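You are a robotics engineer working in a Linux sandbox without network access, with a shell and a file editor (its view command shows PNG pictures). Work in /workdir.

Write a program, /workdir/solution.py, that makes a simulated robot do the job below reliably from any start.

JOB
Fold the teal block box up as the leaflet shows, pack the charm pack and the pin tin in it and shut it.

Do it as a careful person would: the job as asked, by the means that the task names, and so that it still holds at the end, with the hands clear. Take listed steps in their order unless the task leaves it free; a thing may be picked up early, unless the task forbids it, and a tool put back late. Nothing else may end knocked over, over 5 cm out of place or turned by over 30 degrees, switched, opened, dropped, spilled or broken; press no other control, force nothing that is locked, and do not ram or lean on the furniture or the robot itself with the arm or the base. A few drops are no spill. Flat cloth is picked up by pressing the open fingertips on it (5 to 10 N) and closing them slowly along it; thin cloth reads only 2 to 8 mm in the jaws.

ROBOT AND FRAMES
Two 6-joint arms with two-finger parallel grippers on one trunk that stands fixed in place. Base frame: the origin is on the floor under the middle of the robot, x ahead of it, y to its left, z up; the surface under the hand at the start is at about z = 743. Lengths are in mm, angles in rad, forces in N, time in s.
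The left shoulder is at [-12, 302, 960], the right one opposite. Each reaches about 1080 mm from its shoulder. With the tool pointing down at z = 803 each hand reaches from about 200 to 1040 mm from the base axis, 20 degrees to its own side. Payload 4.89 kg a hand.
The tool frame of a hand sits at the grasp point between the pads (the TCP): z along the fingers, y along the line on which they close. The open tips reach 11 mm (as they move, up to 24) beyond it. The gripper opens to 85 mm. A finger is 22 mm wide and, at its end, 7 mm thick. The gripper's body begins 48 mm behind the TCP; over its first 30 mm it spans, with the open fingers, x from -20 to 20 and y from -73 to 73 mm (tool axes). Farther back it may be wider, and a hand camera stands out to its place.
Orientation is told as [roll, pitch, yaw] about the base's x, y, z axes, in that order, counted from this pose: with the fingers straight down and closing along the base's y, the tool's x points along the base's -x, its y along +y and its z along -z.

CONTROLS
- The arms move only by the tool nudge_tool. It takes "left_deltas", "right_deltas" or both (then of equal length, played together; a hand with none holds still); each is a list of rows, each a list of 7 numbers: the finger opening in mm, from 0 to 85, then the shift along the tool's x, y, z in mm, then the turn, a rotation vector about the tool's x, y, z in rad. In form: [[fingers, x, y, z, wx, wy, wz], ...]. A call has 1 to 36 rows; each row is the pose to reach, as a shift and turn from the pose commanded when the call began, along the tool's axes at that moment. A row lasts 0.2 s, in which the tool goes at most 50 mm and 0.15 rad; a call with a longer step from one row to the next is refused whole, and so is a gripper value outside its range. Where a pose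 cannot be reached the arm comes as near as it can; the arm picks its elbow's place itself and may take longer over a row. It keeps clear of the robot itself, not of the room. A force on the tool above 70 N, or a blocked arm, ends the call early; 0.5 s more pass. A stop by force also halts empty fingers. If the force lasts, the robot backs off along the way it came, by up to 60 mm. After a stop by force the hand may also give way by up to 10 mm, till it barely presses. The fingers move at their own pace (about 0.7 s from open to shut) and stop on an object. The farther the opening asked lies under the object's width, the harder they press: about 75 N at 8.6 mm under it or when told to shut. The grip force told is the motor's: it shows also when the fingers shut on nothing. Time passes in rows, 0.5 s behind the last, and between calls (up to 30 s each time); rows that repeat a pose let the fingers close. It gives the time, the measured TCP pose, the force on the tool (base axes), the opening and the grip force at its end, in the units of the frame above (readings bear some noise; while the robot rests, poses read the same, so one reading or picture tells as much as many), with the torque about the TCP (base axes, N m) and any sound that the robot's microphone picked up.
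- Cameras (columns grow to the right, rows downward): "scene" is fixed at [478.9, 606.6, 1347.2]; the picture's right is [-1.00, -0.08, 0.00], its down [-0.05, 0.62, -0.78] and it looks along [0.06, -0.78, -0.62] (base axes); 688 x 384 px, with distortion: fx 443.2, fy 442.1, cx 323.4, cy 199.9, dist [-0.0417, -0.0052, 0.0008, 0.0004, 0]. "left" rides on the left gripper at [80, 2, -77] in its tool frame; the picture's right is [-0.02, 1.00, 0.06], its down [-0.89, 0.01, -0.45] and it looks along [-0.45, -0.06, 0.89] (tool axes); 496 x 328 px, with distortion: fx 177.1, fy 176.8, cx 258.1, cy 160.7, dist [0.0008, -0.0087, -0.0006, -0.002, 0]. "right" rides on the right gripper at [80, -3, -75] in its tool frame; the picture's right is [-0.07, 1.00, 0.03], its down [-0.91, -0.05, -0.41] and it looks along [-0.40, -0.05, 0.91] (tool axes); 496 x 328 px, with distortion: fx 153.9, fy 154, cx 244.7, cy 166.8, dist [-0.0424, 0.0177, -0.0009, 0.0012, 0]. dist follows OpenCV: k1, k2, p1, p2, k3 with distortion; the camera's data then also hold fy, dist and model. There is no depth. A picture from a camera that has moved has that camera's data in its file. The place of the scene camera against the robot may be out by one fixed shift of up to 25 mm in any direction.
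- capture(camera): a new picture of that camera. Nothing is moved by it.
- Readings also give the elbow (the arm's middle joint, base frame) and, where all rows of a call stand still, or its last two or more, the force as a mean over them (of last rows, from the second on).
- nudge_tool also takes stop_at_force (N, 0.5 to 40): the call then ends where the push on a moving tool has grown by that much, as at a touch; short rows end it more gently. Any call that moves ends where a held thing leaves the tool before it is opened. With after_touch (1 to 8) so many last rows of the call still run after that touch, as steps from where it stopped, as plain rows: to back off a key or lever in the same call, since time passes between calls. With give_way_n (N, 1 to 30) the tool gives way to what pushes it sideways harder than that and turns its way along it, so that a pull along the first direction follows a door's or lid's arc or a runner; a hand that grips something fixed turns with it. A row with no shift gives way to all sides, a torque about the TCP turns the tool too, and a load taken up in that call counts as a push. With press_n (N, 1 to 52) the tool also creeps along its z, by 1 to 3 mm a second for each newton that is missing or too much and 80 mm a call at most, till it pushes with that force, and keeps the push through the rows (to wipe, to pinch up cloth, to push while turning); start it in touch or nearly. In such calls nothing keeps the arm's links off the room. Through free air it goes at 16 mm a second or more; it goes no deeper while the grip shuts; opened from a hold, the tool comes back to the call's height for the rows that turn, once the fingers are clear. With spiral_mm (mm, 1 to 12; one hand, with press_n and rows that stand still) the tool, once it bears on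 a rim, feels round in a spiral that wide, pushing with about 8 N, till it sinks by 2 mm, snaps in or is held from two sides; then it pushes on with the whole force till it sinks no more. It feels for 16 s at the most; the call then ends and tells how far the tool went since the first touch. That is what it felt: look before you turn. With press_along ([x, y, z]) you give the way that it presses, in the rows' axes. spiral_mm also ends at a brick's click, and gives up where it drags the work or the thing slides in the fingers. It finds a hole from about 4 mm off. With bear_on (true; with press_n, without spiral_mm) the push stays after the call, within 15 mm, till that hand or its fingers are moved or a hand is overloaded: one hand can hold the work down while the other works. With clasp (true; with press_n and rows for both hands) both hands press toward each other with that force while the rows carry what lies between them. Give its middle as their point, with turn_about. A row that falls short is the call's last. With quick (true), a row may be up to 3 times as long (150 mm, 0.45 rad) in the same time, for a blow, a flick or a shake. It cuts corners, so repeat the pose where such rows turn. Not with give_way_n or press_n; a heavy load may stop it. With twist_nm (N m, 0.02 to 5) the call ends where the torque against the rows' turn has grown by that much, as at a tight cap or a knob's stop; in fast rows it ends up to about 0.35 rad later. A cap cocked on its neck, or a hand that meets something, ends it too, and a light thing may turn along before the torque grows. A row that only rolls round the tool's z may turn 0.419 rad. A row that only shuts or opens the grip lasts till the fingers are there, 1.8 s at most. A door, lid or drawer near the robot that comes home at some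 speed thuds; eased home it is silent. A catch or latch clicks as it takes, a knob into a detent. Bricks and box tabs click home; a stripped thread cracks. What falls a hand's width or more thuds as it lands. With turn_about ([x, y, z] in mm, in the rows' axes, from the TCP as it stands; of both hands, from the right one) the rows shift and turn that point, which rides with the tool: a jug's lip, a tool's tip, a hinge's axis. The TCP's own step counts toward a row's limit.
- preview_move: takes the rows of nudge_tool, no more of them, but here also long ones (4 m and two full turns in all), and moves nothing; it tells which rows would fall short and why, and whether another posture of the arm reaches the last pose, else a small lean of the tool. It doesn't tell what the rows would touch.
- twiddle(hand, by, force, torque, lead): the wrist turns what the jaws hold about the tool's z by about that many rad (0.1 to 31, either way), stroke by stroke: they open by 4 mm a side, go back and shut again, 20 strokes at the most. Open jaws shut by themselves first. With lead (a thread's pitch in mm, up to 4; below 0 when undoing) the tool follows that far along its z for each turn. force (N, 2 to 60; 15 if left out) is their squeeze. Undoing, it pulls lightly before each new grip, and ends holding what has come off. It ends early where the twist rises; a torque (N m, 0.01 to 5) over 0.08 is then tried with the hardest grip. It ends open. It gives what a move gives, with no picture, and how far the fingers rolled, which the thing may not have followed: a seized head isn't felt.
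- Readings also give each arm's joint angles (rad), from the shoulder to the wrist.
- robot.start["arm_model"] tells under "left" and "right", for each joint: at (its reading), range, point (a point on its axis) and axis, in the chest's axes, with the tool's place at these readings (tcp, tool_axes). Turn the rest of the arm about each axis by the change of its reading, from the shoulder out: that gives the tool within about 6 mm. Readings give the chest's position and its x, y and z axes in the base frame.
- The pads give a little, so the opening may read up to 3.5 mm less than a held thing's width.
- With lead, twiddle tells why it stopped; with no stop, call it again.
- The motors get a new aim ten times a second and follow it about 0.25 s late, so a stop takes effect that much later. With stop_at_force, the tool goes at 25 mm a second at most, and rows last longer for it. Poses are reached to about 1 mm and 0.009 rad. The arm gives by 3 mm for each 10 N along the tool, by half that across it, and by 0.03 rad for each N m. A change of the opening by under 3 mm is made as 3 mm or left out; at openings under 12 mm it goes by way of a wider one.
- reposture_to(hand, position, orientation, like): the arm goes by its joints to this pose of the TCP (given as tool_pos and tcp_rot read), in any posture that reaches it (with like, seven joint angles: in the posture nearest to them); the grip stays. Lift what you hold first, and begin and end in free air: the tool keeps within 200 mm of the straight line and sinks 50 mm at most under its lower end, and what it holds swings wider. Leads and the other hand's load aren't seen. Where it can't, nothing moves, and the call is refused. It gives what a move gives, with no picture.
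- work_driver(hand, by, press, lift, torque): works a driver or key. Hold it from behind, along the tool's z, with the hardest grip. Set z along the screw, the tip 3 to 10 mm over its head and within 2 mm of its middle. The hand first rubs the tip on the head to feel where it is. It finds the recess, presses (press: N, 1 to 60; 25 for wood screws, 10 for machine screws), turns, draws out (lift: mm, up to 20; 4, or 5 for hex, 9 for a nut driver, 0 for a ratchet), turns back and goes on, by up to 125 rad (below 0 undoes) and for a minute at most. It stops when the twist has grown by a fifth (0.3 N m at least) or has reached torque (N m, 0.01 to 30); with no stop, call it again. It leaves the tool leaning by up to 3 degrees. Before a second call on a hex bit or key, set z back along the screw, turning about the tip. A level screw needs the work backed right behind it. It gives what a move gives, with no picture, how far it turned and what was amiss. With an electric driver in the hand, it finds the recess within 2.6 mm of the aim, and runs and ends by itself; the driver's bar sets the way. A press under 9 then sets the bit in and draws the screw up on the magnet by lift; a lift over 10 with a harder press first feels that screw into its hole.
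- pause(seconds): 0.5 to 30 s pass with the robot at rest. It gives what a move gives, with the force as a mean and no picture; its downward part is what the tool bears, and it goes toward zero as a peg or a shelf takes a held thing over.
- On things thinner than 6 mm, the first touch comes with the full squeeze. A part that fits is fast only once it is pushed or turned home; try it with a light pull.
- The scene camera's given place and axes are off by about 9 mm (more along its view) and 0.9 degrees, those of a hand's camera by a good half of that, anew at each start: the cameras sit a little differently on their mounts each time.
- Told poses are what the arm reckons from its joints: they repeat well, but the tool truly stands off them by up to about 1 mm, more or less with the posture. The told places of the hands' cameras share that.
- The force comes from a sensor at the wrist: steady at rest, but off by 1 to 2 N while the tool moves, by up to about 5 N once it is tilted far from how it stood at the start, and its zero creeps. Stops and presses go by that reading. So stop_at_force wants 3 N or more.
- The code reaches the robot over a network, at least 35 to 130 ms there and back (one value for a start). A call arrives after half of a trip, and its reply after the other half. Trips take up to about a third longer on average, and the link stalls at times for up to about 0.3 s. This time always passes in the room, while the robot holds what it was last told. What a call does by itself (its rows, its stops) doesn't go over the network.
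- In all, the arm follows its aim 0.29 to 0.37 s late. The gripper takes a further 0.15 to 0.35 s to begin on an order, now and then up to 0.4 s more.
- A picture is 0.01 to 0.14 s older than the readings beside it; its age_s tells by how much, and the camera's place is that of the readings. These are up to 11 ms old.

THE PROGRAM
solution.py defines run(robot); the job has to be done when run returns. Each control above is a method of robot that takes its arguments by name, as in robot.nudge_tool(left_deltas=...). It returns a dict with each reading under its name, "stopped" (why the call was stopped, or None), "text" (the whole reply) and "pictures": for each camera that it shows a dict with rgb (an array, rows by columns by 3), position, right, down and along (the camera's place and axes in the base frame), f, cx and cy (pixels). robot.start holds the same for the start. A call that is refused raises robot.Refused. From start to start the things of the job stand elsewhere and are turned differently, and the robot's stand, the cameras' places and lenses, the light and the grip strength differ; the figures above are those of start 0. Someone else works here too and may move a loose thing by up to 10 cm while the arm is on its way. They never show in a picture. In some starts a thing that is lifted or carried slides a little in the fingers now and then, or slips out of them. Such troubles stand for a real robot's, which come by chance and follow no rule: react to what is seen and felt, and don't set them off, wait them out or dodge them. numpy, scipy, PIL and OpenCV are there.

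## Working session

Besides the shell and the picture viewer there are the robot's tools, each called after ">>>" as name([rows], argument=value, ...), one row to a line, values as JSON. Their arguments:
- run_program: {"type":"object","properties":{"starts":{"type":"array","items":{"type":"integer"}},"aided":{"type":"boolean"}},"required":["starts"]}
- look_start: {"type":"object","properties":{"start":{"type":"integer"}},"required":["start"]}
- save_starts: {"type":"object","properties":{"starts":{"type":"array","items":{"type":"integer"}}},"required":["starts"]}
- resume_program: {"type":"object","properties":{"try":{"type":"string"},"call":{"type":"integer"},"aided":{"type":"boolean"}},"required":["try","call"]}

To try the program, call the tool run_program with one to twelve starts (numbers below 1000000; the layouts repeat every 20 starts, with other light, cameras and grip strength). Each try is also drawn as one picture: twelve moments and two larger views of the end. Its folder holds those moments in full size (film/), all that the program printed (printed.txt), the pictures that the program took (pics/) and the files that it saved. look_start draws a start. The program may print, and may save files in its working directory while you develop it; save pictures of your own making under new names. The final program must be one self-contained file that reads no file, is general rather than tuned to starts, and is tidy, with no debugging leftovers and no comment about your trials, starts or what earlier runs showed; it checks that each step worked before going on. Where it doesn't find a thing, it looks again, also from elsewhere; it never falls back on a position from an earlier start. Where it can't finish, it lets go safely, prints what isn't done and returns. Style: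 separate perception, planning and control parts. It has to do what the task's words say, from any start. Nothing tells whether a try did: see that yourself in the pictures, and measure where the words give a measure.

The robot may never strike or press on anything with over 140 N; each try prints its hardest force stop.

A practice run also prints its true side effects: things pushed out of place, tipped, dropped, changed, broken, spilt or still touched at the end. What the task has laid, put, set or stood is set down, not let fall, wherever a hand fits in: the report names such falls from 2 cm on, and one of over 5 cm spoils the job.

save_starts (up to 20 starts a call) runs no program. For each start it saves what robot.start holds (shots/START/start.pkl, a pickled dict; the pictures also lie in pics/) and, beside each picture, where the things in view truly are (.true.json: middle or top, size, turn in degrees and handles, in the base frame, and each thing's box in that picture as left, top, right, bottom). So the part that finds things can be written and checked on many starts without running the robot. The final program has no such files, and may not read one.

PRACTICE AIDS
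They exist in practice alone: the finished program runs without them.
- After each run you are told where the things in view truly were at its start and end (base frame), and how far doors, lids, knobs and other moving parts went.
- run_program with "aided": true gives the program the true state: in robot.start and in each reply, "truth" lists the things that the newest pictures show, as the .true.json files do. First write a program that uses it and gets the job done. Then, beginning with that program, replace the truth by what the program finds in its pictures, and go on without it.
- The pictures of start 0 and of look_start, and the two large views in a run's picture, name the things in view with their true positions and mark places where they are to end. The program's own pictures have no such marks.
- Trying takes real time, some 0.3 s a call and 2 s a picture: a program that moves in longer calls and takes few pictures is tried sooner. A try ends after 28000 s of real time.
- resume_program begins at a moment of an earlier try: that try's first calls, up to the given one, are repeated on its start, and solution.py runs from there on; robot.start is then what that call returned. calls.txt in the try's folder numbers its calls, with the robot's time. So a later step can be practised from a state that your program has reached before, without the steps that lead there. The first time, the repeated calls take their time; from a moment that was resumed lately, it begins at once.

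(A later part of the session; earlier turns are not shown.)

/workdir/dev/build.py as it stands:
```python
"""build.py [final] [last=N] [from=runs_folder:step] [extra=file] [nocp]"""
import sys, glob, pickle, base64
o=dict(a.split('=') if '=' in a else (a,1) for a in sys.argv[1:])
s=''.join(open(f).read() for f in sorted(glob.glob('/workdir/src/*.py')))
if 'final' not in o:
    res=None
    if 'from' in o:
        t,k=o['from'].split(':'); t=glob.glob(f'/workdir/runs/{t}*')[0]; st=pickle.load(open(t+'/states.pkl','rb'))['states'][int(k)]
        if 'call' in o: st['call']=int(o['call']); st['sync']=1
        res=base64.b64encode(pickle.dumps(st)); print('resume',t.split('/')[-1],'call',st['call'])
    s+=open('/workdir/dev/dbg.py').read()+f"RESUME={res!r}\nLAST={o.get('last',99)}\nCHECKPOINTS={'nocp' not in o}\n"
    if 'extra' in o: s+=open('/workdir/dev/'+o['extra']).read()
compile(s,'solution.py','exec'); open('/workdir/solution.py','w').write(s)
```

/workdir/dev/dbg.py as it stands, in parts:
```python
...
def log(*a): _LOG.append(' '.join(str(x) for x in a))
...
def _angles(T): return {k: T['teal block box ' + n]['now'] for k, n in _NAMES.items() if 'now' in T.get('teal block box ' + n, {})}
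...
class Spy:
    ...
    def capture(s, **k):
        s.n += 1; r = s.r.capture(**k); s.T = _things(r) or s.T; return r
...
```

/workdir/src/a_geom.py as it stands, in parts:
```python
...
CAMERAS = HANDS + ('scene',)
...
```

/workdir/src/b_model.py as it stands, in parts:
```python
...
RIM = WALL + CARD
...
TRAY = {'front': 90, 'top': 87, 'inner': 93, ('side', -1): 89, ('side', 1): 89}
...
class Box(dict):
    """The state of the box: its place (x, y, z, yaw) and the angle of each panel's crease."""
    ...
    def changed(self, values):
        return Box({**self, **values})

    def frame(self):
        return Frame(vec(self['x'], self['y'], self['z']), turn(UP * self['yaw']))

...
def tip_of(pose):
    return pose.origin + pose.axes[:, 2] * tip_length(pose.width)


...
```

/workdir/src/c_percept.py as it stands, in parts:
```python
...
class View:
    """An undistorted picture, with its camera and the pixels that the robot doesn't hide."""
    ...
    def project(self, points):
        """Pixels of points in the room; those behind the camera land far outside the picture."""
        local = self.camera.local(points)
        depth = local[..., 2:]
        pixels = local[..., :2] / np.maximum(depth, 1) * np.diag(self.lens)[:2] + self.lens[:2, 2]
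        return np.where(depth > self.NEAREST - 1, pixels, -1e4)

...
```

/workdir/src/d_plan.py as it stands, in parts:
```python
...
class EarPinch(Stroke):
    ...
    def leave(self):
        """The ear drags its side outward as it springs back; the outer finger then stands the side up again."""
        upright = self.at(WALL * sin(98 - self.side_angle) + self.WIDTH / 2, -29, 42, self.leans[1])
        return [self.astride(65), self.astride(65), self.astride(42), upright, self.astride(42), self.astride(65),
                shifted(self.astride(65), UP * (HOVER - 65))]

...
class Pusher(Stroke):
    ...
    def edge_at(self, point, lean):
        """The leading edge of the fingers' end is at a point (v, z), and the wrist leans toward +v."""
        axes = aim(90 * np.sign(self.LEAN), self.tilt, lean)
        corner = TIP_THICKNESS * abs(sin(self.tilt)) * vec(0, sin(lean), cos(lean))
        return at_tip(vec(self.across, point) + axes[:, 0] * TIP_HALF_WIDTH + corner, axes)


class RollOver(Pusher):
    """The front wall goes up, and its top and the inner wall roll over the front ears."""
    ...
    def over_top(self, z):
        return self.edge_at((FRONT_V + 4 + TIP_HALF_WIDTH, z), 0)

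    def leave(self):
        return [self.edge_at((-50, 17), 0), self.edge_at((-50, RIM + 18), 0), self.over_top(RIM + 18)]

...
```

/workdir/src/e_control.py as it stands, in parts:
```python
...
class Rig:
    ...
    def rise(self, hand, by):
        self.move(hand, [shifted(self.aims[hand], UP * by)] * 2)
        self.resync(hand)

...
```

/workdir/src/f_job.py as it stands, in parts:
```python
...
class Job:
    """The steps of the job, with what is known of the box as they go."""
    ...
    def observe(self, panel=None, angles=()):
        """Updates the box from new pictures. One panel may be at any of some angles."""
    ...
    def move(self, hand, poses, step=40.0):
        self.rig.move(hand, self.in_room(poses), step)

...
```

```bash
cd /workdir && cat dev/zoom.py; python3 dev/zoom.py /tmp/z.png 2 1.5 runs/037_start2/pics/159_left.png runs/037_start2/pics/160_right.png runs/039_start2/pics/197_left.png runs/039_start2/pics/198_right.png
```

```text
import sys, cv2, numpy as np
# zoom.py out cols scale files...  (gamma-lifted)
out,cols,k=sys.argv[1],int(sys.argv[2]),float(sys.argv[3]); ims=[]
for f in sys.argv[4:]:
    f,*c=f.split(':'); im=cv2.imread(f)
    if c: x0,y0,x1,y1=map(int,c[0].split(',')); im=im[y0:y1,x0:x1]
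    ims.append(cv2.resize((255*(im/255)**.65).astype(np.uint8),None,fx=k,fy=k,interpolation=cv2.INTER_CUBIC))
h=max(i.shape[0] for i in ims); w=max(i.shape[1] for i in ims); M=np.zeros((-(-len(ims)//cols)*h,cols*w,3),np.uint8)
for n,i in enumerate(ims): r,c=divmod(n,cols); M[r*h:r*h+i.shape[0],c*w:c*w+i.shape[1]]=i
cv2.imwrite(out,M)
```

View /tmp/z.png

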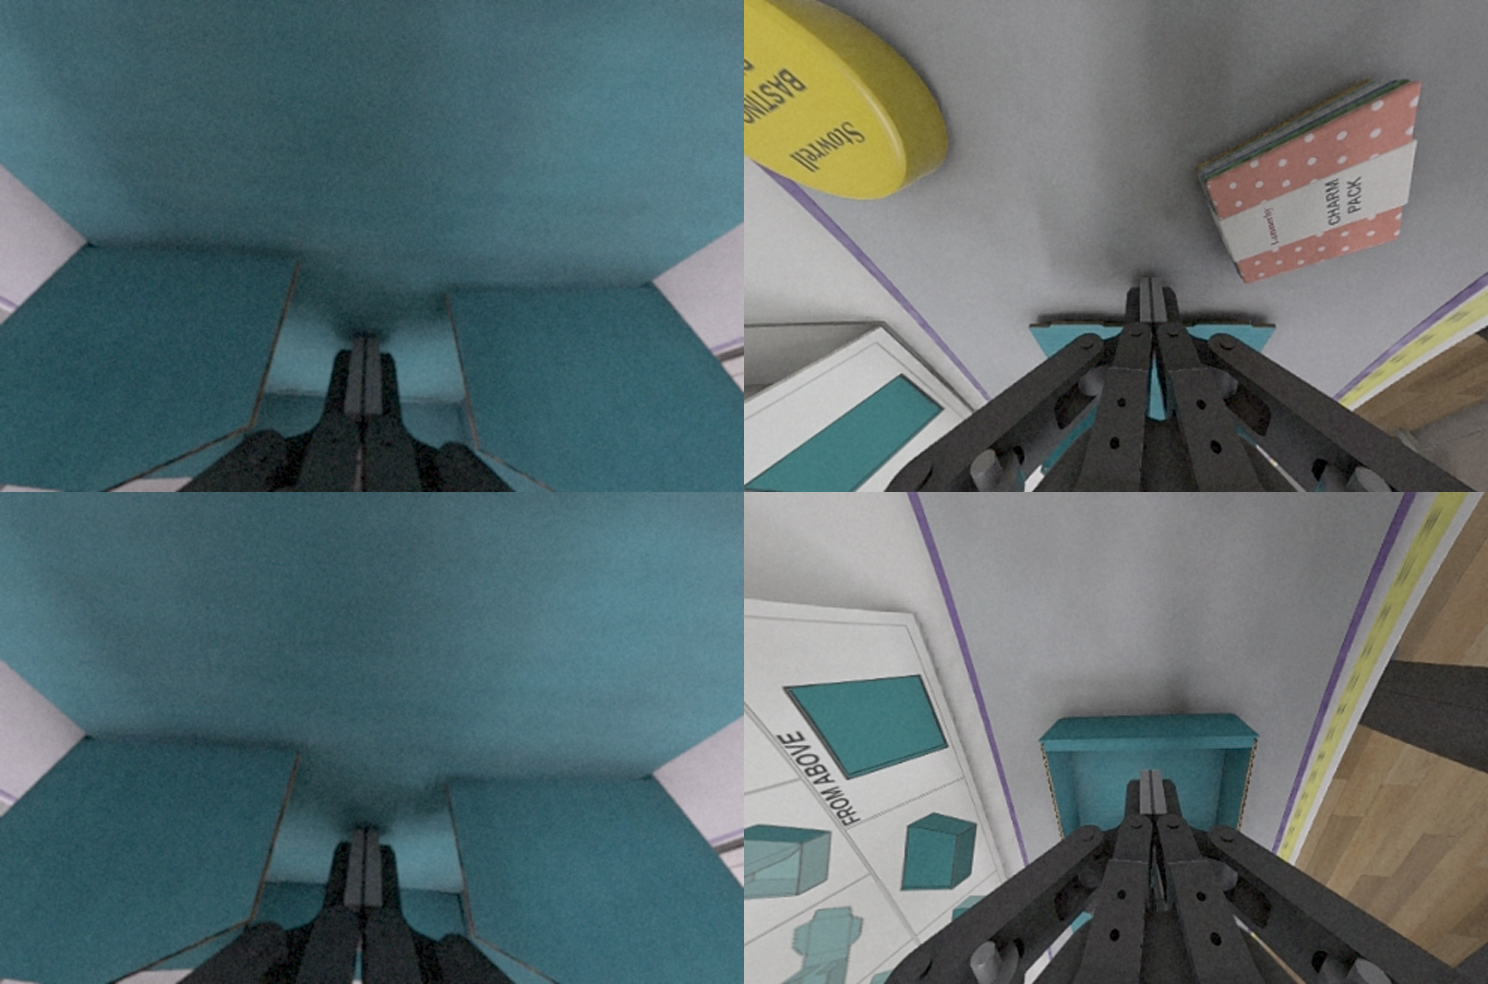

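```bash
cd /workdir && cat > dev/rect.py <<'E'
import sys,json,glob,pickle
exec(''.join(open(f).read() for f in sorted(glob.glob('/workdir/src/*.py'))))
def load(p):
    j=json.load(open(p[:-4]+'.json')); j['rgb']=cv2.imread(p)[:,:,::-1]; return j
d=pickle.load(open('/workdir/runs/037_start2/states.pkl','rb')); st=d['states'][2]; box=Box(st['box']); m=st['mounts'][0]
out=[]
for p in ('024_left','025_right'):
    n=p.split('_')[1]; v=View(n,load(f'/workdir/runs/037_start2/pics/{p}.png'),m[CAMERAS.index(n)],np.zeros((1,4)))
    us=np.arange(-90,90,.2); vs=np.arange(-65,-100,-.2); P=np.stack(np.meshgrid(us,vs,[3]),-1)[:,:,0]
    px=np.float32(v.project(box.frame()(P))); im=cv2.remap(v.rgb,px,None,cv2.INTER_CUBIC)
    for k in (-70,-80,-90): im[int((-65-k)*5),:20]=255
    out.append(im)
cv2.imwrite('/tmp/z.png',(255*(np.vstack(out).clip(0,255)/255)**.65)[:,:,::-1])
E
python3 dev/rect.py
```

```text
[ WARN:0@0.327] global loadsave.cpp:1063 imwrite_ Unsupported depth image for selected encoder is fallbacked to CV_8U.
```

View /tmp/z.png

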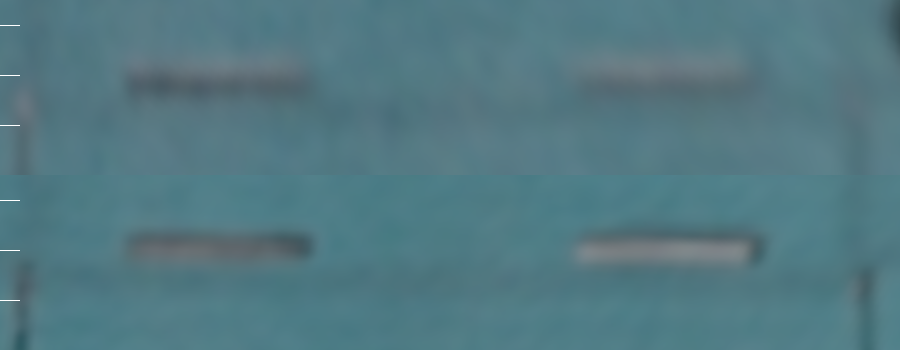

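```bash
cd /workdir && cat > dev/x1.py <<'E'
def _fine(self):
    A = _angles(self.rig.robot.T); log('      ', *['%s %.1f' % (k, A[k]) for k in ('front', 'top', 'inner') if k in A], *['%.1f' % A[k] for k in A if k[0] in ('side', 'ear')])
def _roll(self):
    hand, stroke = 'right', RollOver(0, 0, 0); self.pinning = 'left'
    self.rig.robot.capture(camera='right'); _fine(self)
    for p in ((-54, 7), (-71, 7), (-77, 7), (-82, 7), (-86, 7), (-90, 7), (-94, 7), (-70, 7)):
        self.move(hand, [stroke.edge_at(p, 0)], step=5); _fine(self)
Job.roll_front_wall = _roll
E
python3 - <<'E'
import glob
exec(''.join(open(f).read() for f in sorted(glob.glob('/workdir/src/*.py'))))
s=RollOver(0,0,0); print(tip_of(s.edge_at((-61,21),0)), tip_of(s.over_top(60)))
E
```

```text
[ 6.7355574e-16 -7.2000000e+01  2.1000000e+01] [ 6.7355574e-16 -8.2500000e+01  6.0000000e+01]
```

```bash
cd /workdir && sed -i 's/((-54, 7).*(-70, 7))/((-48, 7), (-58, 7), (-62, 7), (-66, 7), (-70, 7), (-74, 7), (-48, 7))/' dev/x1.py && python3 dev/build.py from=037:7 call=156 last=7 extra=x1.py
```

```text
resume 037_start2 call 156
```

>>> resume_program(try="039_start2", call=156, aided=true)

```text
start 2: the program ran to its end; ended at 230 s after 10 calls; force stops 0; side effects: kit is still touched; picture: runs/040_start2/film.png
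truly, at the start (base frame, mm): teal block box middle [627.0, 39.0, 746.0], turned 6.0 degrees; charm pack middle [602.0, -243.0, 754.0], turned -57.0 degrees; teal block box inside top [627.0, 41.0, 748.0], turned 6.0 degrees; pin tin middle [761.0, -264.0, 756.0], turned 27.0 degrees; teal block box left back ear middle [507.0, 139.0, 746.0], turned to 0.0 degrees (shut 90.0, open 0.0); teal block box back wall middle [614.0, 152.0, 746.0], turned to -0.0 degrees (shut 90.0, open 0.0); teal block box left side middle [520.0, 27.0, 746.0], turned to -0.0 degrees (shut 90.0, open 0.0); teal block box left lid wing middle [505.0, 252.0, 746.0], turned to 0.0 degrees (shut 90.0, open 0.0); teal block box lid middle [602.0, 259.0, 746.0], turned to 0.0 degrees (shut 90.0, open 0.0); purple-edged project board middle [629.0, 41.0, 740.0], turned -85.0 degrees; teal block box right back ear middle [722.0, 163.0, 746.0], turned to 0.0 degrees (shut 90.0, open 0.0); teal block box right lid wing middle [699.0, 274.0, 746.0], turned to 0.0 degrees (shut 90.0, open 0.0); teal block box right side middle [735.0, 52.0, 746.0], turned to -0.0 degrees (shut 90.0, open 0.0); teal block box left front ear middle [532.0, -84.0, 746.0], turned to -0.0 degrees (shut 90.0, open 0.0); teal block box lid flap middle [591.0, 362.0, 746.0], turned to 0.0 degrees (shut 90.0, open 0.0); teal block box front wall middle [640.0, -73.0, 746.0], turned to -0.0 degrees (shut 90.0, open 0.0)
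truly, at the end (base frame, mm): teal block box middle [629.0, 32.0, 746.0], turned 6.0 degrees; teal block box inside top [629.0, 33.0, 748.0], turned 6.0 degrees; teal block box inner wall middle [637.0, -47.0, 775.0], turned to 108.1 degrees (shut 90.0, open 0.0); teal block box front wall middle [638.0, -54.0, 773.0], turned to 89.8 degrees (shut 90.0, open 0.0); teal block box wall top middle [637.0, -51.0, 800.0], turned to 69.7 degrees (shut 90.0, open 0.0); purple-edged project board middle [630.0, 41.0, 740.0], turned -85.0 degrees; teal block box left front ear middle [585.0, -57.0, 773.0], turned to 89.6 degrees (shut 90.0, open 0.0); teal block box right front ear middle [689.0, -46.0, 773.0], turned to 89.6 degrees (shut 90.0, open 0.0); teal block box right back ear middle [673.0, 116.0, 773.0], turned to 97.7 degrees (shut 90.0, open 0.0); teal block box left back ear middle [568.0, 110.0, 773.0], turned to 88.5 degrees (shut 90.0, open 0.0); teal block box back wall middle [617.0, 144.0, 746.0], turned to 0.3 degrees (shut 90.0, open 0.0); teal block box left side middle [548.0, 23.0, 773.0], turned to 89.9 degrees (shut 90.0, open 0.0); teal block box right side middle [710.0, 40.0, 773.0], turned to 89.9 degrees (shut 90.0, open 0.0); teal block box lid middle [606.0, 252.0, 746.0], turned to -0.3 degrees (shut 90.0, open 0.0); teal block box left lid wing middle [509.0, 245.0, 746.0], turned to 0.0 degrees (shut 90.0, open 0.0); teal block box right lid wing middle [703.0, 265.0, 746.0], turned to -0.0 degrees (shut 90.0, open 0.0)
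truly, parts that move: teal block box left back ear turns from 90 (shut) to 0 (open) degrees: 0 at the start, 0 to 88.6 on the way, 88.5 at the end; teal block box back wall turns from 90 (shut) to 0 (open) degrees: -0 at the start, -0 to 0.3 on the way, 0.3 at the end; teal block box left side turns from 90 (shut) to 0 (open) degrees: -0 at the start, -0 to 90 on the way, 89.9 at the end; teal block box left lid wing turns from 90 (shut) to 0 (open) degrees: 0 at the start, 0 to 0 on the way, 0 at the end; teal block box lid turns from 90 (shut) to 0 (open) degrees: 0 at the start, -0.4 to 0 on the way, -0.3 at the end; teal block box right back ear turns from 90 (shut) to 0 (open) degrees: 0 at the start, 0 to 97.7 on the way, 97.7 at the end; teal block box right lid wing turns from 90 (shut) to 0 (open) degrees: 0 at the start, 0 to 0 on the way, -0 at the end; teal block box right side turns from 90 (shut) to 0 (open) degrees: -0 at the start, -0 to 90 on the way, 89.9 at the end
t=230 calls=166 real=26
```

```bash
cd /workdir && cat $(ls -d runs/* | tail -1)/log.txt | cut -c1-150
```

```text
STEP 7 roll the front wall over and lock it call 157
       front 89.8 top 69.5 inner 109.0 90.0 88.6 89.6 90.0 97.7 89.6
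   159 t222 r3 [ -0.2 -63.2   8.8] lag4.4 F [-0.5  0.8 -0.5] fw=90 wt=70 iw=109 ls=90 lbe=89 lfe=90 rs=90 rbe=98 rfe=90   
       front 89.8 top 69.5 inner 109.0 90.0 88.6 89.6 90.0 97.7 89.6
   160 t223 r2 [ -0.5 -65.8   8.4] lag3.7 F [-0.4 23.7 -0.6]   
       front 89.7 top 69.5 inner 107.9 90.0 88.6 89.6 90.0 97.7 89.6
   161 t224 r1 [ -0.8 -66.8   8.4] lag6.7 F [ 1.  32.3 -0.3]   
       front 89.7 top 69.7 inner 107.9 90.0 88.6 89.6 89.9 97.7 89.6
   162 t225 r1 [ -1.1 -69.2   8.5] lag8.3 F [ 1.6 37.4 -0.8]   
       front 89.7 top 69.7 inner 108.0 90.0 88.6 89.6 89.9 97.7 89.6
   163 t226 r1 [ -1.4 -71.5   8.6] lag10.0 F [ 0.6 43.2 -1.1]   
       front 89.7 top 69.8 inner 108.0 90.0 88.5 89.6 89.9 97.7 89.6
   164 t227 r1 [ -1.6 -73.7   8.6] lag11.9 F [ 1.9 50.6 -0.7]   
       front 89.7 top 69.8 inner 108.1 89.9 88.5 89.6 89.9 97.7 89.6
   165 t229 r6 [ -0.2 -64.    8.7] lag5.1 F [-0.4  0.3 -0.7]   
       front 89.8 top 69.7 inner 108.2 89.9 88.5 89.6 89.9 97.7 89.6
END err [-0.7  7.1 -1.1] -0.0 fw 0/90 wt 0/70 iw 0/108 rbe 92/98
```

```bash
cd /workdir && cat > dev/x1.py <<'E'
def _fine(self):
    A = _angles(self.rig.robot.T); log('      ', *['%s %.1f' % (k, A[k]) for k in ('front', 'top', 'inner') if k in A])
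def _roll(self):
    hand, stroke = 'right', RollOver(0, 0, 0); self.pinning = 'left'
    self.rig.robot.capture(camera='right'); _fine(self)
    for p in ((-50, 14), (-58, 14), (-62, 14), (-66, 14), (-50, 14)):
        self.move(hand, [stroke.edge_at(p, 9)], step=5); _fine(self)
    self.move(hand, stroke.leave()[1:] + [stroke.over_top(RIM + 7)], step=20)
    for z in (54, 50, 46): self.move(hand, [stroke.over_top(z)], step=3); _fine(self)
    self.rig.rise(hand, 60); _fine(self)
    self.box = self.box.changed(TRAY); self.observe()
Job.roll_front_wall = _roll
E
python3 dev/build.py from=037:7 call=156 last=11 extra=x1.py
```

```text
resume 037_start2 call 156
```

>>> resume_program(try="039_start2", call=156, aided=true)

```text
start 2: the program ran to its end; ended at 336 s after 86 calls; force stops 0; side effects: none; picture: runs/041_start2/film.png
truly, at the start (base frame, mm): teal block box middle [627.0, 39.0, 746.0], turned 6.0 degrees; charm pack middle [602.0, -243.0, 754.0], turned -57.0 degrees; teal block box inside top [627.0, 41.0, 748.0], turned 6.0 degrees; pin tin middle [761.0, -264.0, 756.0], turned 27.0 degrees; teal block box left back ear middle [507.0, 139.0, 746.0], turned to 0.0 degrees (shut 90.0, open 0.0); teal block box back wall middle [614.0, 152.0, 746.0], turned to -0.0 degrees (shut 90.0, open 0.0); teal block box left side middle [520.0, 27.0, 746.0], turned to -0.0 degrees (shut 90.0, open 0.0); teal block box left lid wing middle [505.0, 252.0, 746.0], turned to 0.0 degrees (shut 90.0, open 0.0); teal block box lid middle [602.0, 259.0, 746.0], turned to 0.0 degrees (shut 90.0, open 0.0); purple-edged project board middle [629.0, 41.0, 740.0], turned -85.0 degrees; teal block box right back ear middle [722.0,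 163.0, 746.0], turned to 0.0 degrees (shut 90.0, open 0.0); teal block box right lid wing middle [699.0, 274.0, 746.0], turned to 0.0 degrees (shut 90.0, open 0.0); teal block box right side middle [735.0, 52.0, 746.0], turned to -0.0 degrees (shut 90.0, open 0.0); teal block box left front ear middle [532.0, -84.0, 746.0], turned to -0.0 degrees (shut 90.0, open 0.0); teal block box lid flap middle [591.0, 362.0, 746.0], turned to 0.0 degrees (shut 90.0, open 0.0); teal block box front wall middle [640.0, -73.0, 746.0], turned to -0.0 degrees (shut 90.0, open 0.0)
truly, at the end (base frame, mm): teal block box middle [630.0, 41.0, 746.0], turned 6.0 degrees; charm pack middle [602.0, -243.0, 754.0], turned -57.0 degrees; teal block box inside top [629.0, 43.0, 748.0], turned 6.0 degrees; teal block box right lid wing middle [704.0, 274.0, 763.0], turned to 0.1 degrees (shut 90.0, open 0.0); teal block box lid middle [608.0, 261.0, 763.0], turned to -0.9 degrees (shut 90.0, open 0.0); teal block box left lid wing middle [533.0, 254.0, 784.0], turned to 97.1 degrees (shut 90.0, open 0.0); teal block box back wall middle [618.0, 154.0, 750.0], turned to 7.7 degrees (shut 90.0, open 0.0); teal block box left back ear middle [569.0, 120.0, 773.0], turned to 88.4 degrees (shut 90.0, open 0.0); teal block box right back ear middle [674.0, 126.0, 773.0], turned to 97.4 degrees (shut 90.0, open 0.0); teal block box lid flap middle [598.0, 356.0, 789.0], turned to 39.7 degrees (shut 90.0, open 0.0); teal block box right side middle [711.0, 50.0, 773.0], turned to 89.9 degrees (shut 90.0, open 0.0); teal block box left side middle [548.0, 33.0, 773.0], turned to 89.9 degrees (shut 90.0, open 0.0); purple-edged project board middle [630.0, 41.0, 740.0], turned -85.0 degrees; teal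 block box wall top middle [638.0, -42.0, 799.0], turned to 87.0 degrees (shut 90.0, open 0.0); teal block box inner wall middle [637.0, -38.0, 773.0], turned to 92.3 degrees (shut 90.0, open 0.0); block box leaflet middle [921.0, 97.0, 868.0], turned -86.0 degrees
truly, parts that move: teal block box left back ear turns from 90 (shut) to 0 (open) degrees: 0 at the start, 0 to 90.1 on the way, 88.4 at the end; teal block box back wall turns from 90 (shut) to 0 (open) degrees: -0 at the start, -0.1 to 90.5 on the way, 7.7 at the end; teal block box left side turns from 90 (shut) to 0 (open) degrees: -0 at the start, -0 to 90 on the way, 89.9 at the end; teal block box left lid wing turns from 90 (shut) to 0 (open) degrees: 0 at the start, 0 to 172 on the way, 97.1 at the end; teal block box lid turns from 90 (shut) to 0 (open) degrees: 0 at the start, -3.8 to 9.5 on the way, -0.9 at the end; teal block box right back ear turns from 90 (shut) to 0 (open) degrees: 0 at the start, 0 to 97.7 on the way, 97.4 at the end; teal block box right lid wing turns from 90 (shut) to 0 (open) degrees: 0 at the start, 0 to 0.1 on the way, 0.1 at the end; teal block box right side turns from 90 (shut) to 0 (open) degrees: -0 at the start, -0 to 90 on the way, 89.9 at the end
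step 10 failed: a move was refused: row 2 steps farther than a row can; nothing moved
step 10 failed: a move was refused: row 2 steps farther than a row can; nothing moved
step 10 failed: a move was refused: row 2 steps farther than a row can; nothing moved
GAVE UP fold the right wing of the lid
t=336 calls=242 real=197
```

```bash
cd /workdir && cat $(ls -d runs/* | tail -1)/log.txt | cut -c1-150 | sed 's/  */ /g'
```

```text
STEP 7 roll the front wall over and lock it call 157
 front 89.8 top 69.5 inner 109.0
 159 t222 r3 [ 0.4 -65.6 18. ] lag5.0 F [-0.4 1.4 -0.4] fw=90 wt=76 iw=103 ls=90 lbe=89 rs=90 rbe=98 
 front 89.6 top 76.3 inner 102.7
 160 t223 r2 [ 0.1 -68.4 17.4] lag1.7 F [ 0.4 15.2 -0.3] wt=78 
 front 89.7 top 78.2 inner 102.2
 161 t224 r1 [ 0. -68.7 17.5] lag4.3 F [ 2.5 23.7 -0.5] 
 front 89.7 top 78.2 inner 102.1
 162 t225 r1 [ -0.3 -69.8 17.6] lag6.9 F [ 2.8 31.9 -0.5] 
 front 89.7 top 78.3 inner 102.1
 163 t226 r4 [ 0.2 -65.1 17.8] lag4.5 F [-0.1 0.5 -0.7] iw=100 
 front 89.6 top 78.8 inner 100.3
 164 t228 r6 [ -0.2 -86.1 65.3] lag4.1 F [-0.1 0.6 -0.1] 
 165 t230 r4 [ -0.1 -86.6 57.1] lag4.9 F [-1.6 1.6 2.9] wt=80 iw=99 click, click 
 front 89.5 top 80.5 inner 98.6
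 166 t231 r2 [ 0. -86.6 56.9] lag7.9 F [-0.6 0.6 9.4] 
 front 89.6 top 80.5 inner 98.6
 167 t232 r2 [ 0.2 -86.1 56. ] lag10.6 F [-3.3 1.9 17.4] wt=87 iw=92 
 front 89.5 top 86.9 inner 92.3
 168 t233 r3 [ 0.1 -86.3 108.1] lag4.1 F [-0.1 0.5 -1.1] 
 front 89.5 top 87.0 inner 92.3
 match 0.99 cpu 0.2
 OBS 171 err [-0.6 0.2 -1.1] -0.2 rbe 93/98 rfe 86/90
END err [-0.6 0.2 -1.1] -0.2 rbe 93/98 rfe 86/90
STEP 8 fold up the back wall call 172
 173 t236 l4 [-1.3 24.7 99.8] lag15.6 F [ 2.3 -0.2 -0.1] rfe=90 
 174 t240 l14 [ -0.6 357.3 99.6] lag0.7 F [ 1.4 -0.2 0.4] r14 [ 1.3 200.9 105.7] lag1.7 F [ 0.5 0.2 -0.7] 
 match 0.94 cpu 0.2
 OBS 177 err [-1.4 -0.5 -1.1] -0.2 rbe 93/98
 178 t243 r5 [ 1.5 200.5 8.6] lag1.7 F [0.6 1.1 0.4] 
 179 t244 r4 [ 0.7 200.1 4.1] lag5.4 F [-7.8 -4.5 31.7] 
 180 t246 r4 [ 0.7 200.2 4. ] lag2.9 F [-3.3 -0.1 36. ] 
 181 t249 l5 [ 0. 358.5 3.8] lag0.2 F [0.3 0.3 0.4] 
 182 t251 l8 [ 0.5 358.6 0.2] lag3.2 F [0.6 0.3 0.4] row 7 (left hand): FELT
 183 t252 l3 [ -0. 353. 0.3] lag3.4 F [ 0.9 10.8 1.4] 
 184 t253 l2 [ 0. 340.8 30.4] lag3.8 F [-0.8 11. 5.1] lf=43 
 185 t254 l1 [ -0.6 362.4 34.9] lag0.6 F [ 0.8 -0.2 0.3] lf=16 
 186 t256 l4 [ -0.3 362.2 3. ] lag0.5 F [0.1 0.2 0.3] 
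 187 t258 l7 [ -0.1 321.5 34.3] lag0.6 F [1.5 2.9 2.1] lf=84 
 188 t259 l5 [ -0.6 357.6 99.6] lag0.7 F [ 0.7 0. -0.3] lf=41 
 match 0.98 cpu 0.2
 OBS 191 err [-0.8 -0.6 -1.1] -0.1 rbe 93/98
 192 t262 r4 [ -0.4 199.9 91.3] lag20.6 F [ 0.7 1.1 -1.3] 
 193 t265 l9 [ -0. 339.3 96.1] lag0.3 F [2.7 0. 0.5] w55.5/56 g0 r9 [ 0.7 -25.1 107.2] lag1.1 F [ 0.3 0.6 -0.7] 
 match 0.87 cpu 0.2
 OBS 196 err [-0.5 -0.2 -1.1] -0.2 wt 79/87 lfe 85/90 rbe 94/98
 197 t267 r5 [ 0.9 -25.2 10.3] lag1.3 F [ 0. 0.3 -0.7] lfe=90 
 198 t269 r4 [ 0.8 -25.3 5.6] lag3.9 F [-9.4 -1.7 34.6] 
 199 t270 r4 [ 0.9 -25.4 5.6] lag2.6 F [-1.5 1.6 35.1] 
 200 t272 l6 [ -0.5 315.7 18.3] lag3.7 F [0.2 5.3 9.5] w56.4/56 g2 
 201 t274 l1 [ -0.5 311.4 12.6] lag1.1 F [3.8 2.8 0.9] w2.8/0 g70 lf=50 
 202 t280 l25 [ 0.2 51.6 229.2] lag3.3 F [-4.1 3.4 -8.2] w2.8/0 g69 bw=90 l=10 lf=14 
 203 t286 l25 [ -0.7 315.5 19.2] lag4.5 F [4.7 0.4 1.4] w2.8/0 g69 l=-4 lf=49 
 204 t289 l1 [ -0.1 317.6 22.5] lag4.1 F [ 1.6 -0.6 0.3] w56.4/56 g0 lf=40 
 205 t291 l7 [ -0.3 340.1 135.9] lag0.8 F [ 2. -0. -0.5] w56.4/56 g0 bw=6 
 match 0.85 cpu 0.2
 OBS 208 err [-0.8 -0.1 -1.1] -0.4 wt 80/87 ls 93/90 rbe 94/97
END err [-0.8 -0.1 -1.1] -0.4 wt 80/87 ls 93/90 rbe 94/97
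STEP 9 fold the left wing of the lid call 209
 210 t294 r4 [ -0.4 -28.4 96.7] lag16.9 F [ 0.4 -0. -1. ] 
 211 t298 l14 [-132.5 254.8 99.9] lag0.5 F [1. 0.4 0.1] r14 [ -1. 174.4 107.7] lag1.2 F [ 0. -0.7 -1.2] 
 match 0.97 cpu 0.2
 OBS 214 err [-0.1 -0.8 -1.1] -0.3 wt 80/87
 215 t300 r5 [ 0.1 174.5 11.3] lag0.6 F [ 0.2 -0.1 -1.8] tilt2 
 216 t302 r4 [ 0. 174.9 5.5] lag5.7 F [-8.9 -3.8 34.5] l=0 tilt6 
 217 t303 r4 [ -0. 174.9 5.6] lag2.7 F [-2.3 -0.5 34.1] tilt6 
 218 t305 l5 [-134. 254.1 4.9] lag1.2 F [0.7 0.4 0.9] tilt6 
 219 t307 l8 [-133.4 254.3 0.6] lag3.7 F [0.9 0.4 0.3] tilt6 row 8 (left hand): FELT
 220 t308 l3 [-127.4 254.4 0.3] lag2.3 F [-5.4 -1.9 3.2] tilt6 
 221 t309 l1 [-126.8 254.4 0.2] lag4.5 F [-10.9 -0.7 5.5] tilt6 
 222 t310 l2 [-115.3 254.8 28. ] lag4.8 F [-14.6 -0.8 6.1] llw=39 tilt6 
 223 t311 l1 [-138.6 254.6 34.6] lag0.8 F [0.9 0.7 0.2] llw=14 tilt6 
 224 t313 l4 [-138.9 254.8 2.6] lag0.9 F [0.4 0.1 0. ] tilt6 
 225 t317 l18 [-47.3 255.3 6.8] lag7.0 F [-3.5 1.2 18.9] llw=172 tilt6 
 226 t319 l4 [-47.2 255.4 6.9] lag7.1 F [-2.4 0.7 14.8] tilt6 
 227 t322 l15 [-133.5 255. 94.5] lag5.5 F [ 1.1 -0.2 -0.2] llw=97 tilt6 
 match 0.93 cpu 0.2
 OBS 230 err [ 0. -0.7 -1.1] -0.2 wt 76/87 bw 0/6 ls 85/90 lbe 84/88 rs 86/90 rbe 90/97
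END err [ 0. -0.7 -1.1] -0.2 wt 76/87 bw 0/6 ls 85/90 lbe 84/88 rs 86/90 rbe 90/97
STEP 10 fold the right wing of the lid call 231
 232 t326 r4 [ -4.8 173.4 94.7] lag19.1 F [ 0.1 -0.4 -1.8] bw=8 
 233 t329 l11 [133.8 254.4 100.3] lag1.1 F [0.2 0.2 0.2] 
FAILED a move was refused: row 2 steps farther than a row can; nothing moved
 235 t330 l2 [133.7 254.2 110.6] lag1.2 F [ 0.5 -0.7 -0.1] 
 236 t331 r2 [ -5. 173.4 110.4] lag0.3 F [-0.1 0. -2. ] 
FAILED a move was refused: row 2 steps farther than a row can; nothing moved
 238 t332 l2 [133.6 254.4 119.9] lag0.7 F [ 0.7 0. -0.4] 
 239 t334 r2 [ -5.2 173.4 120.3] lag0.2 F [ 0. 0.2 -1.7] 
FAILED a move was refused: row 2 steps farther than a row can; nothing moved
 241 t335 l2 [133.4 254.3 130.2] lag0.4 F [ 0.4 -0.2 0. ] 
 242 t336 r2 [ -5. 173.2 129.9] lag0.5 F [ 0.1 -1.1 -2.1] 
END err [-0.3 -0.2 -1.1] -0.5 wt 76/87 bw 0/8 ls 85/90 lbe 84/88 rs 86/90 rbe 90/97
```

```bash
cd /workdir; cat dev/e25.py | cut -c1-220; cut -c1-130 runs/031_start2/printed.txt | tail -24; cut -c1-110 runs/032_start2/printed.txt
```

```text
def run(robot):
    g = X(robot); h = 'left'
    def rep(tag, h): print(tag, g.tip(h), g.F(h), ' '.join(a for a in angles(g.last).split(' ') if a[:2] not in ('fw', 'iw', 'ls', 'rs') and 'fe' not in a), g.last.get('heard', ''))
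    g.rep = lambda tag, h: rep(tag, h) if tag in ('lift', 'rest') or 'push' in tag else None
    g.path('left', (0, 300, 110))
    g.hold('right', 0, 165, ori(-90, 0, -20), 30)
    g.fold('left', (-77, 250), (-1, 0), 43, ori(90), 185)
    g.fold('left', (77, 250), (1, 0), 43, ori(90), 185)
    g.fold('left', (0, 302.7), (0, 1), 44, ori(180), 95)
    robot.capture(camera='left'); g.leave('right')
    g.path('right', dict(p=(0, -20, 95), R=ori(-90, 0, -30)), (0, -10, 14)); g.press('right', 30, bear_on=True)
    for sg in (-1, 1): g.path(h, dict(p=(sg * 35, 115, 90), R=ori(90, 0, 15)), (sg * 35, 115, 30), (sg * 40, 85, 30), (sg * 55, 65, 30), (sg * 40, 85, 30), (sg * 35, 110, 30), (sg * 35, 110, 90), step=15)
    def G(a):
        f = min(a - 20, 45); r = 215.5
        return dict(p=(0, 86.5 + r * cosd(a) - 18 * sind(f), 1.5 + r * sind(a) + 18 * cosd(f)), R=ori(180, 0, -f))
    g.path(h, dict(G(0), p=(0, 330, 80), w=50)); robot.capture(camera='left')
    g.path(h, dict(G(0), w=50), dict(G(0), w=0))
    g.path(h, *[G(a) for a in range(10, 81, 10)])
    g.path(h, *[G(a) for a in range(70, 29, -10)])
    g.path(h, dict(G(30), w=50)); t = g.tip(h); g.path(h, t + (0, -5, 45)); rep('rest', h)
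    g.leave('right'); robot.capture(camera='right')
    RF = ori(-90, 0, -30)
    def CI(v, z): return np.array([0, v, z]) + RF[:, 0] * 11
    g.path('right', dict(p=CI(-100, 100), R=RF)); g.locate(); g.path('right', CI(-100, 46), CI(-90, 46))
    R = ori(90, 0, 25)
    def T(b, l, s=135):
        a = b + l; H = np.array([0, 86.5 + 53.1 * cosd(b), 1.5 + 53.1 * sind(b)]); d = np.array([0, cosd(a), sind(a)]); n = np.array([0, sind(a), -cosd(a)])
        if a < 65: return H + 164.5 * d + R[:, 0] * 11 + R[:, 2] * (164.5 - s)
        return H + s * d + n * (1.5 + 11 * abs(n @ R[:, 0]))
    g.path(h, dict(p=(0, 335, 200), R=R, w=0), (0, 325, 25), T(15, 0), T(25, 2), T(35, 5), T(45, 10), T(60, 18), T(75, 27), T(88, 40), T(90, 50), step=15); rep('50', h)
    g.path('right', CI(-130, 46), CI(-130, 110))
    g.path(h, T(90, 60), T(90, 69), step=8); robot.capture(camera='left'); robot.capture(camera='right'); robot.capture(camera='scene'); g.last = robot.pause(seconds=.5); rep('69', h); g.locate()
    def Q(l, f, r=32):
        a = 90 + l; H = np.array([0, 86.5 + 163.1 * cosd(a), 54.6 + 163.1 * sind(a)]); a += f
        return H + r * np.array([0, cosd(a), sind(a)]) + 1.5 * np.array([0, sind(a), -cosd(a)]) + RF[:, 0] * 11
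    g.path('right', Q(66, 45), Q(69, 64), step=6); rep('take', 'right')
    RB = ori(90, 0, 10)
    def CB(v, z): return np.array([0, v, z]) + RB[:, 0] * 11
    g.path(h, T(90, 55), dict(p=CB(125, 100), R=RB), CB(125, 45)); rep('Boff', h)
    g.path(h, CB(88, 45), step=5); rep('back', h)
    for l, f in ((70, 80), (71, 95), (72, 108), (75, 108), (79, 104)):
        g.path('right', Q(l, f), step=3); rep('%d/%d' % (l, f), 'right')
    robot.capture(camera='right')
STOP stopped in row 7 (left hand): the force on the tool changed by as much as w
push 1 [-124.9  250.2   -0.2] [-14.3   2.1   5.4] lbe=77 rbe=81 wt=86 box [621.0, 3.0, 746.0] 4.0 0 
lift [-115.   250.6   25.3] [-16.3   4.1   5.3] lbe=77 llw=36 rbe=81 wt=86 box [622.0, 3.0, 746.0] 4.0 0 
rest [-113.   249.3   89.9] [ 0.1 -0.1 -0.9] lbe=77 llw=92 rbe=81 wt=86 box [622.0, 3.0, 746.0] 4.0 0 
STOP stopped in row 7 (left hand): the force on the tool changed by as much as w
push 0 [128.1 251.2   1.5] [22.2 -0.1  1.1] lbe=77 llw=92 rbe=81 rlw=2 wt=86 box [623.0, 3.0, 746.0] 4.0 0 
lift [115.1 251.4  30.6] [15.8  2.5  7.9] lbe=77 llw=92 rbe=81 rlw=44 wt=86 box [623.0, 3.0, 746.0] 5.0 0 
rest [112.4 250.7  90.2] [ 0.4 -0.1 -0.6] lbe=77 llw=92 rbe=81 rlw=92 wt=86 box [624.0, 3.0, 746.0] 5.0 0 
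STOP stopped in row 7 (left hand): the force on the tool changed by as much as w
push 0 [  0. 353.  -0.] [-2.1 15.8  2.3] lbe=77 llw=92 rbe=81 rlw=92 wt=86 box [624.0, 3.0, 746.0] 5.0 0 
lift [  0.2 340.6  29.6] [-0.7 13.6  8.1] lbe=77 llw=92 lf=42 rbe=81 rlw=92 wt=86 box [624.0, 3.0, 746.0] 5.0 0 
rest [ -0.4 338.6  90.2] [ 0.8  0.3 -0.2] lbe=77 llw=92 lf=55 rbe=81 rlw=92 wt=86 box [624.0, 3.0, 746.0] 5.0 0 
rest [ -0.3 264.2 171.5] [0.7 0.3 0.1] bw=23 lbe=88 lf=55 rbe=91 wt=86 box [625.0, 4.0, 746.0] 5.0 0 
50 [ -0.1 -14.4 143.8] [1.8 0.4 1.1] bw=90 llw=92 l=48 lf=55 rlw=92 wt=86 box [624.0, 6.0, 754.0] 5.0 6 
69 [  0.1 -39.2 104.3] [1.6 0.1 1.8] bw=90 llw=92 l=69 lf=55 rlw=92 wt=86 box [624.0, 5.0, 746.0] 5.0 0 
take [   0.4 -100.    86.2] [ 0.5 -0.7  0.2] bw=90 llw=92 l=70 lf=59 rlw=92 wt=86 box [624.0, 5.0, 746.0] 5.0 0 
Boff [ -1.  134.9  42.3] [0.9 0.4 0.5] bw=90 llw=92 l=70 lf=60 rlw=92 wt=86 box [624.0, 5.0, 746.0] 5.0 0 
back [-0.8 98.6 42.3] [0.9 1.1 0. ] bw=90 llw=92 l=70 lf=60 rlw=92 wt=86 box [624.0, 5.0, 746.0] 5.0 0 
70/80 [  0.4 -93.5  77.5] [ 0.1 -1.3 -0.2] bw=90 llw=92 l=70 lf=79 rlw=92 wt=86 box [624.0, 5.0, 746.0] 5.0 0 
71/95 [  0.5 -87.2  71.1] [ 1.4 -2.8  0.2] bw=90 llw=92 l=72 lf=93 rlw=92 wt=86 box [624.0, 5.0, 746.0] 5.0 0 
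72/108 [ -0.  -80.   66.9] [-0.1 -3.1  0.2] bw=90 llw=92 l=73 lf=107 rlw=92 wt=86 box [624.0, 5.0, 746.0] 5.0 0 
75/108 [  0.1 -80.7  59. ] [ 0.1 -1.8  0. ] bw=90 llw=92 l=76 lf=107 rlw=92 wt=86 box [624.0, 5.0, 746.0] 5.0 0 
79/104 [  0.5 -81.7  58.3] [-6.   1.3 25.1] bw=90 llw=92 l=76 lf=106 rlw=92 wt=86 box [624.0, 5.0, 747.0] 5.0 0 
ease [-81.7  58.5] [ 0.6 20. ] bw=90 lbe=90 llw=92 l=76 lf=106 rbe=91 rlw=92 wt=86 box [624.0, 5.0, 747.0] 5.0
Boff [111.4  42.8] [-0.6  0.4] bw=86 lbe=89 llw=92 l=80 lf=100 rbe=89 rlw=92 wt=86 box [624.0, 5.0, 746.0] 5.0
down [-22.3  79. ] [0.6 5. ] bw=87 llw=91 l=82 rlw=92 wt=86 box [624.0, 5.0, 746.0] 5.0 0 
Foff [-22.6  77. ] [0.1 1.9] bw=87 llw=91 l=83 rlw=92 wt=86 box [624.0, 5.0, 746.0] 5.0 0 
down [-24.3  69.7] [-0.3  1.7] bw=87 llw=91 l=87 rlw=92 wt=86 box [624.0, 5.0, 746.0] 5.0 0 
down [-24.2  61.9] [-0.9  2.3] bw=88 llw=91 l=91 rlw=92 wt=86 box [624.0, 5.0, 746.0] 5.0 0 
down [-24.5  54.9] [-1.2  3.2] bw=88 llw=91 l=94 rlw=92 wt=86 box [624.0, 5.0, 746.0] 5.0 0 
down [-24.5  54.6] [ 0.2 14.1] bw=88 llw=91 l=95 rlw=92 wt=86 box [624.0, 5.0, 746.0] 5.0 0 
up [-24.4  57. ] [-0.7  0.6] bw=88 llw=91 l=95 rlw=92 wt=86 box [624.0, 5.0, 746.0] 5.0 0 
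up [-24.6  62.7] [-0.1 -0.4] bw=88 llw=91 l=95 rlw=92 wt=86 box [624.0, 5.0, 746.0] 5.0 0 
up [-24.5  71.2] [-0.3 -0.2] bw=88 llw=91 l=95 rlw=92 wt=86 box [624.0, 5.0, 746.0] 5.0 0 
up [-24.4  89.1] [-0.2 -0.1] bw=88 llw=91 l=95 rlw=92 wt=86 box [624.0, 5.0, 746.0] 5.0 0 
up [-24.5 139.3] [-0.5 -0.2] bw=88 llw=91 l=95 rlw=92 wt=86 box [624.0, 5.0, 746.0] 5.0 0 
later [-24.5 139. ] [-0.4 -0.2] bw=88 llw=91 l=95 rlw=92 wt=86 box None None None 
```

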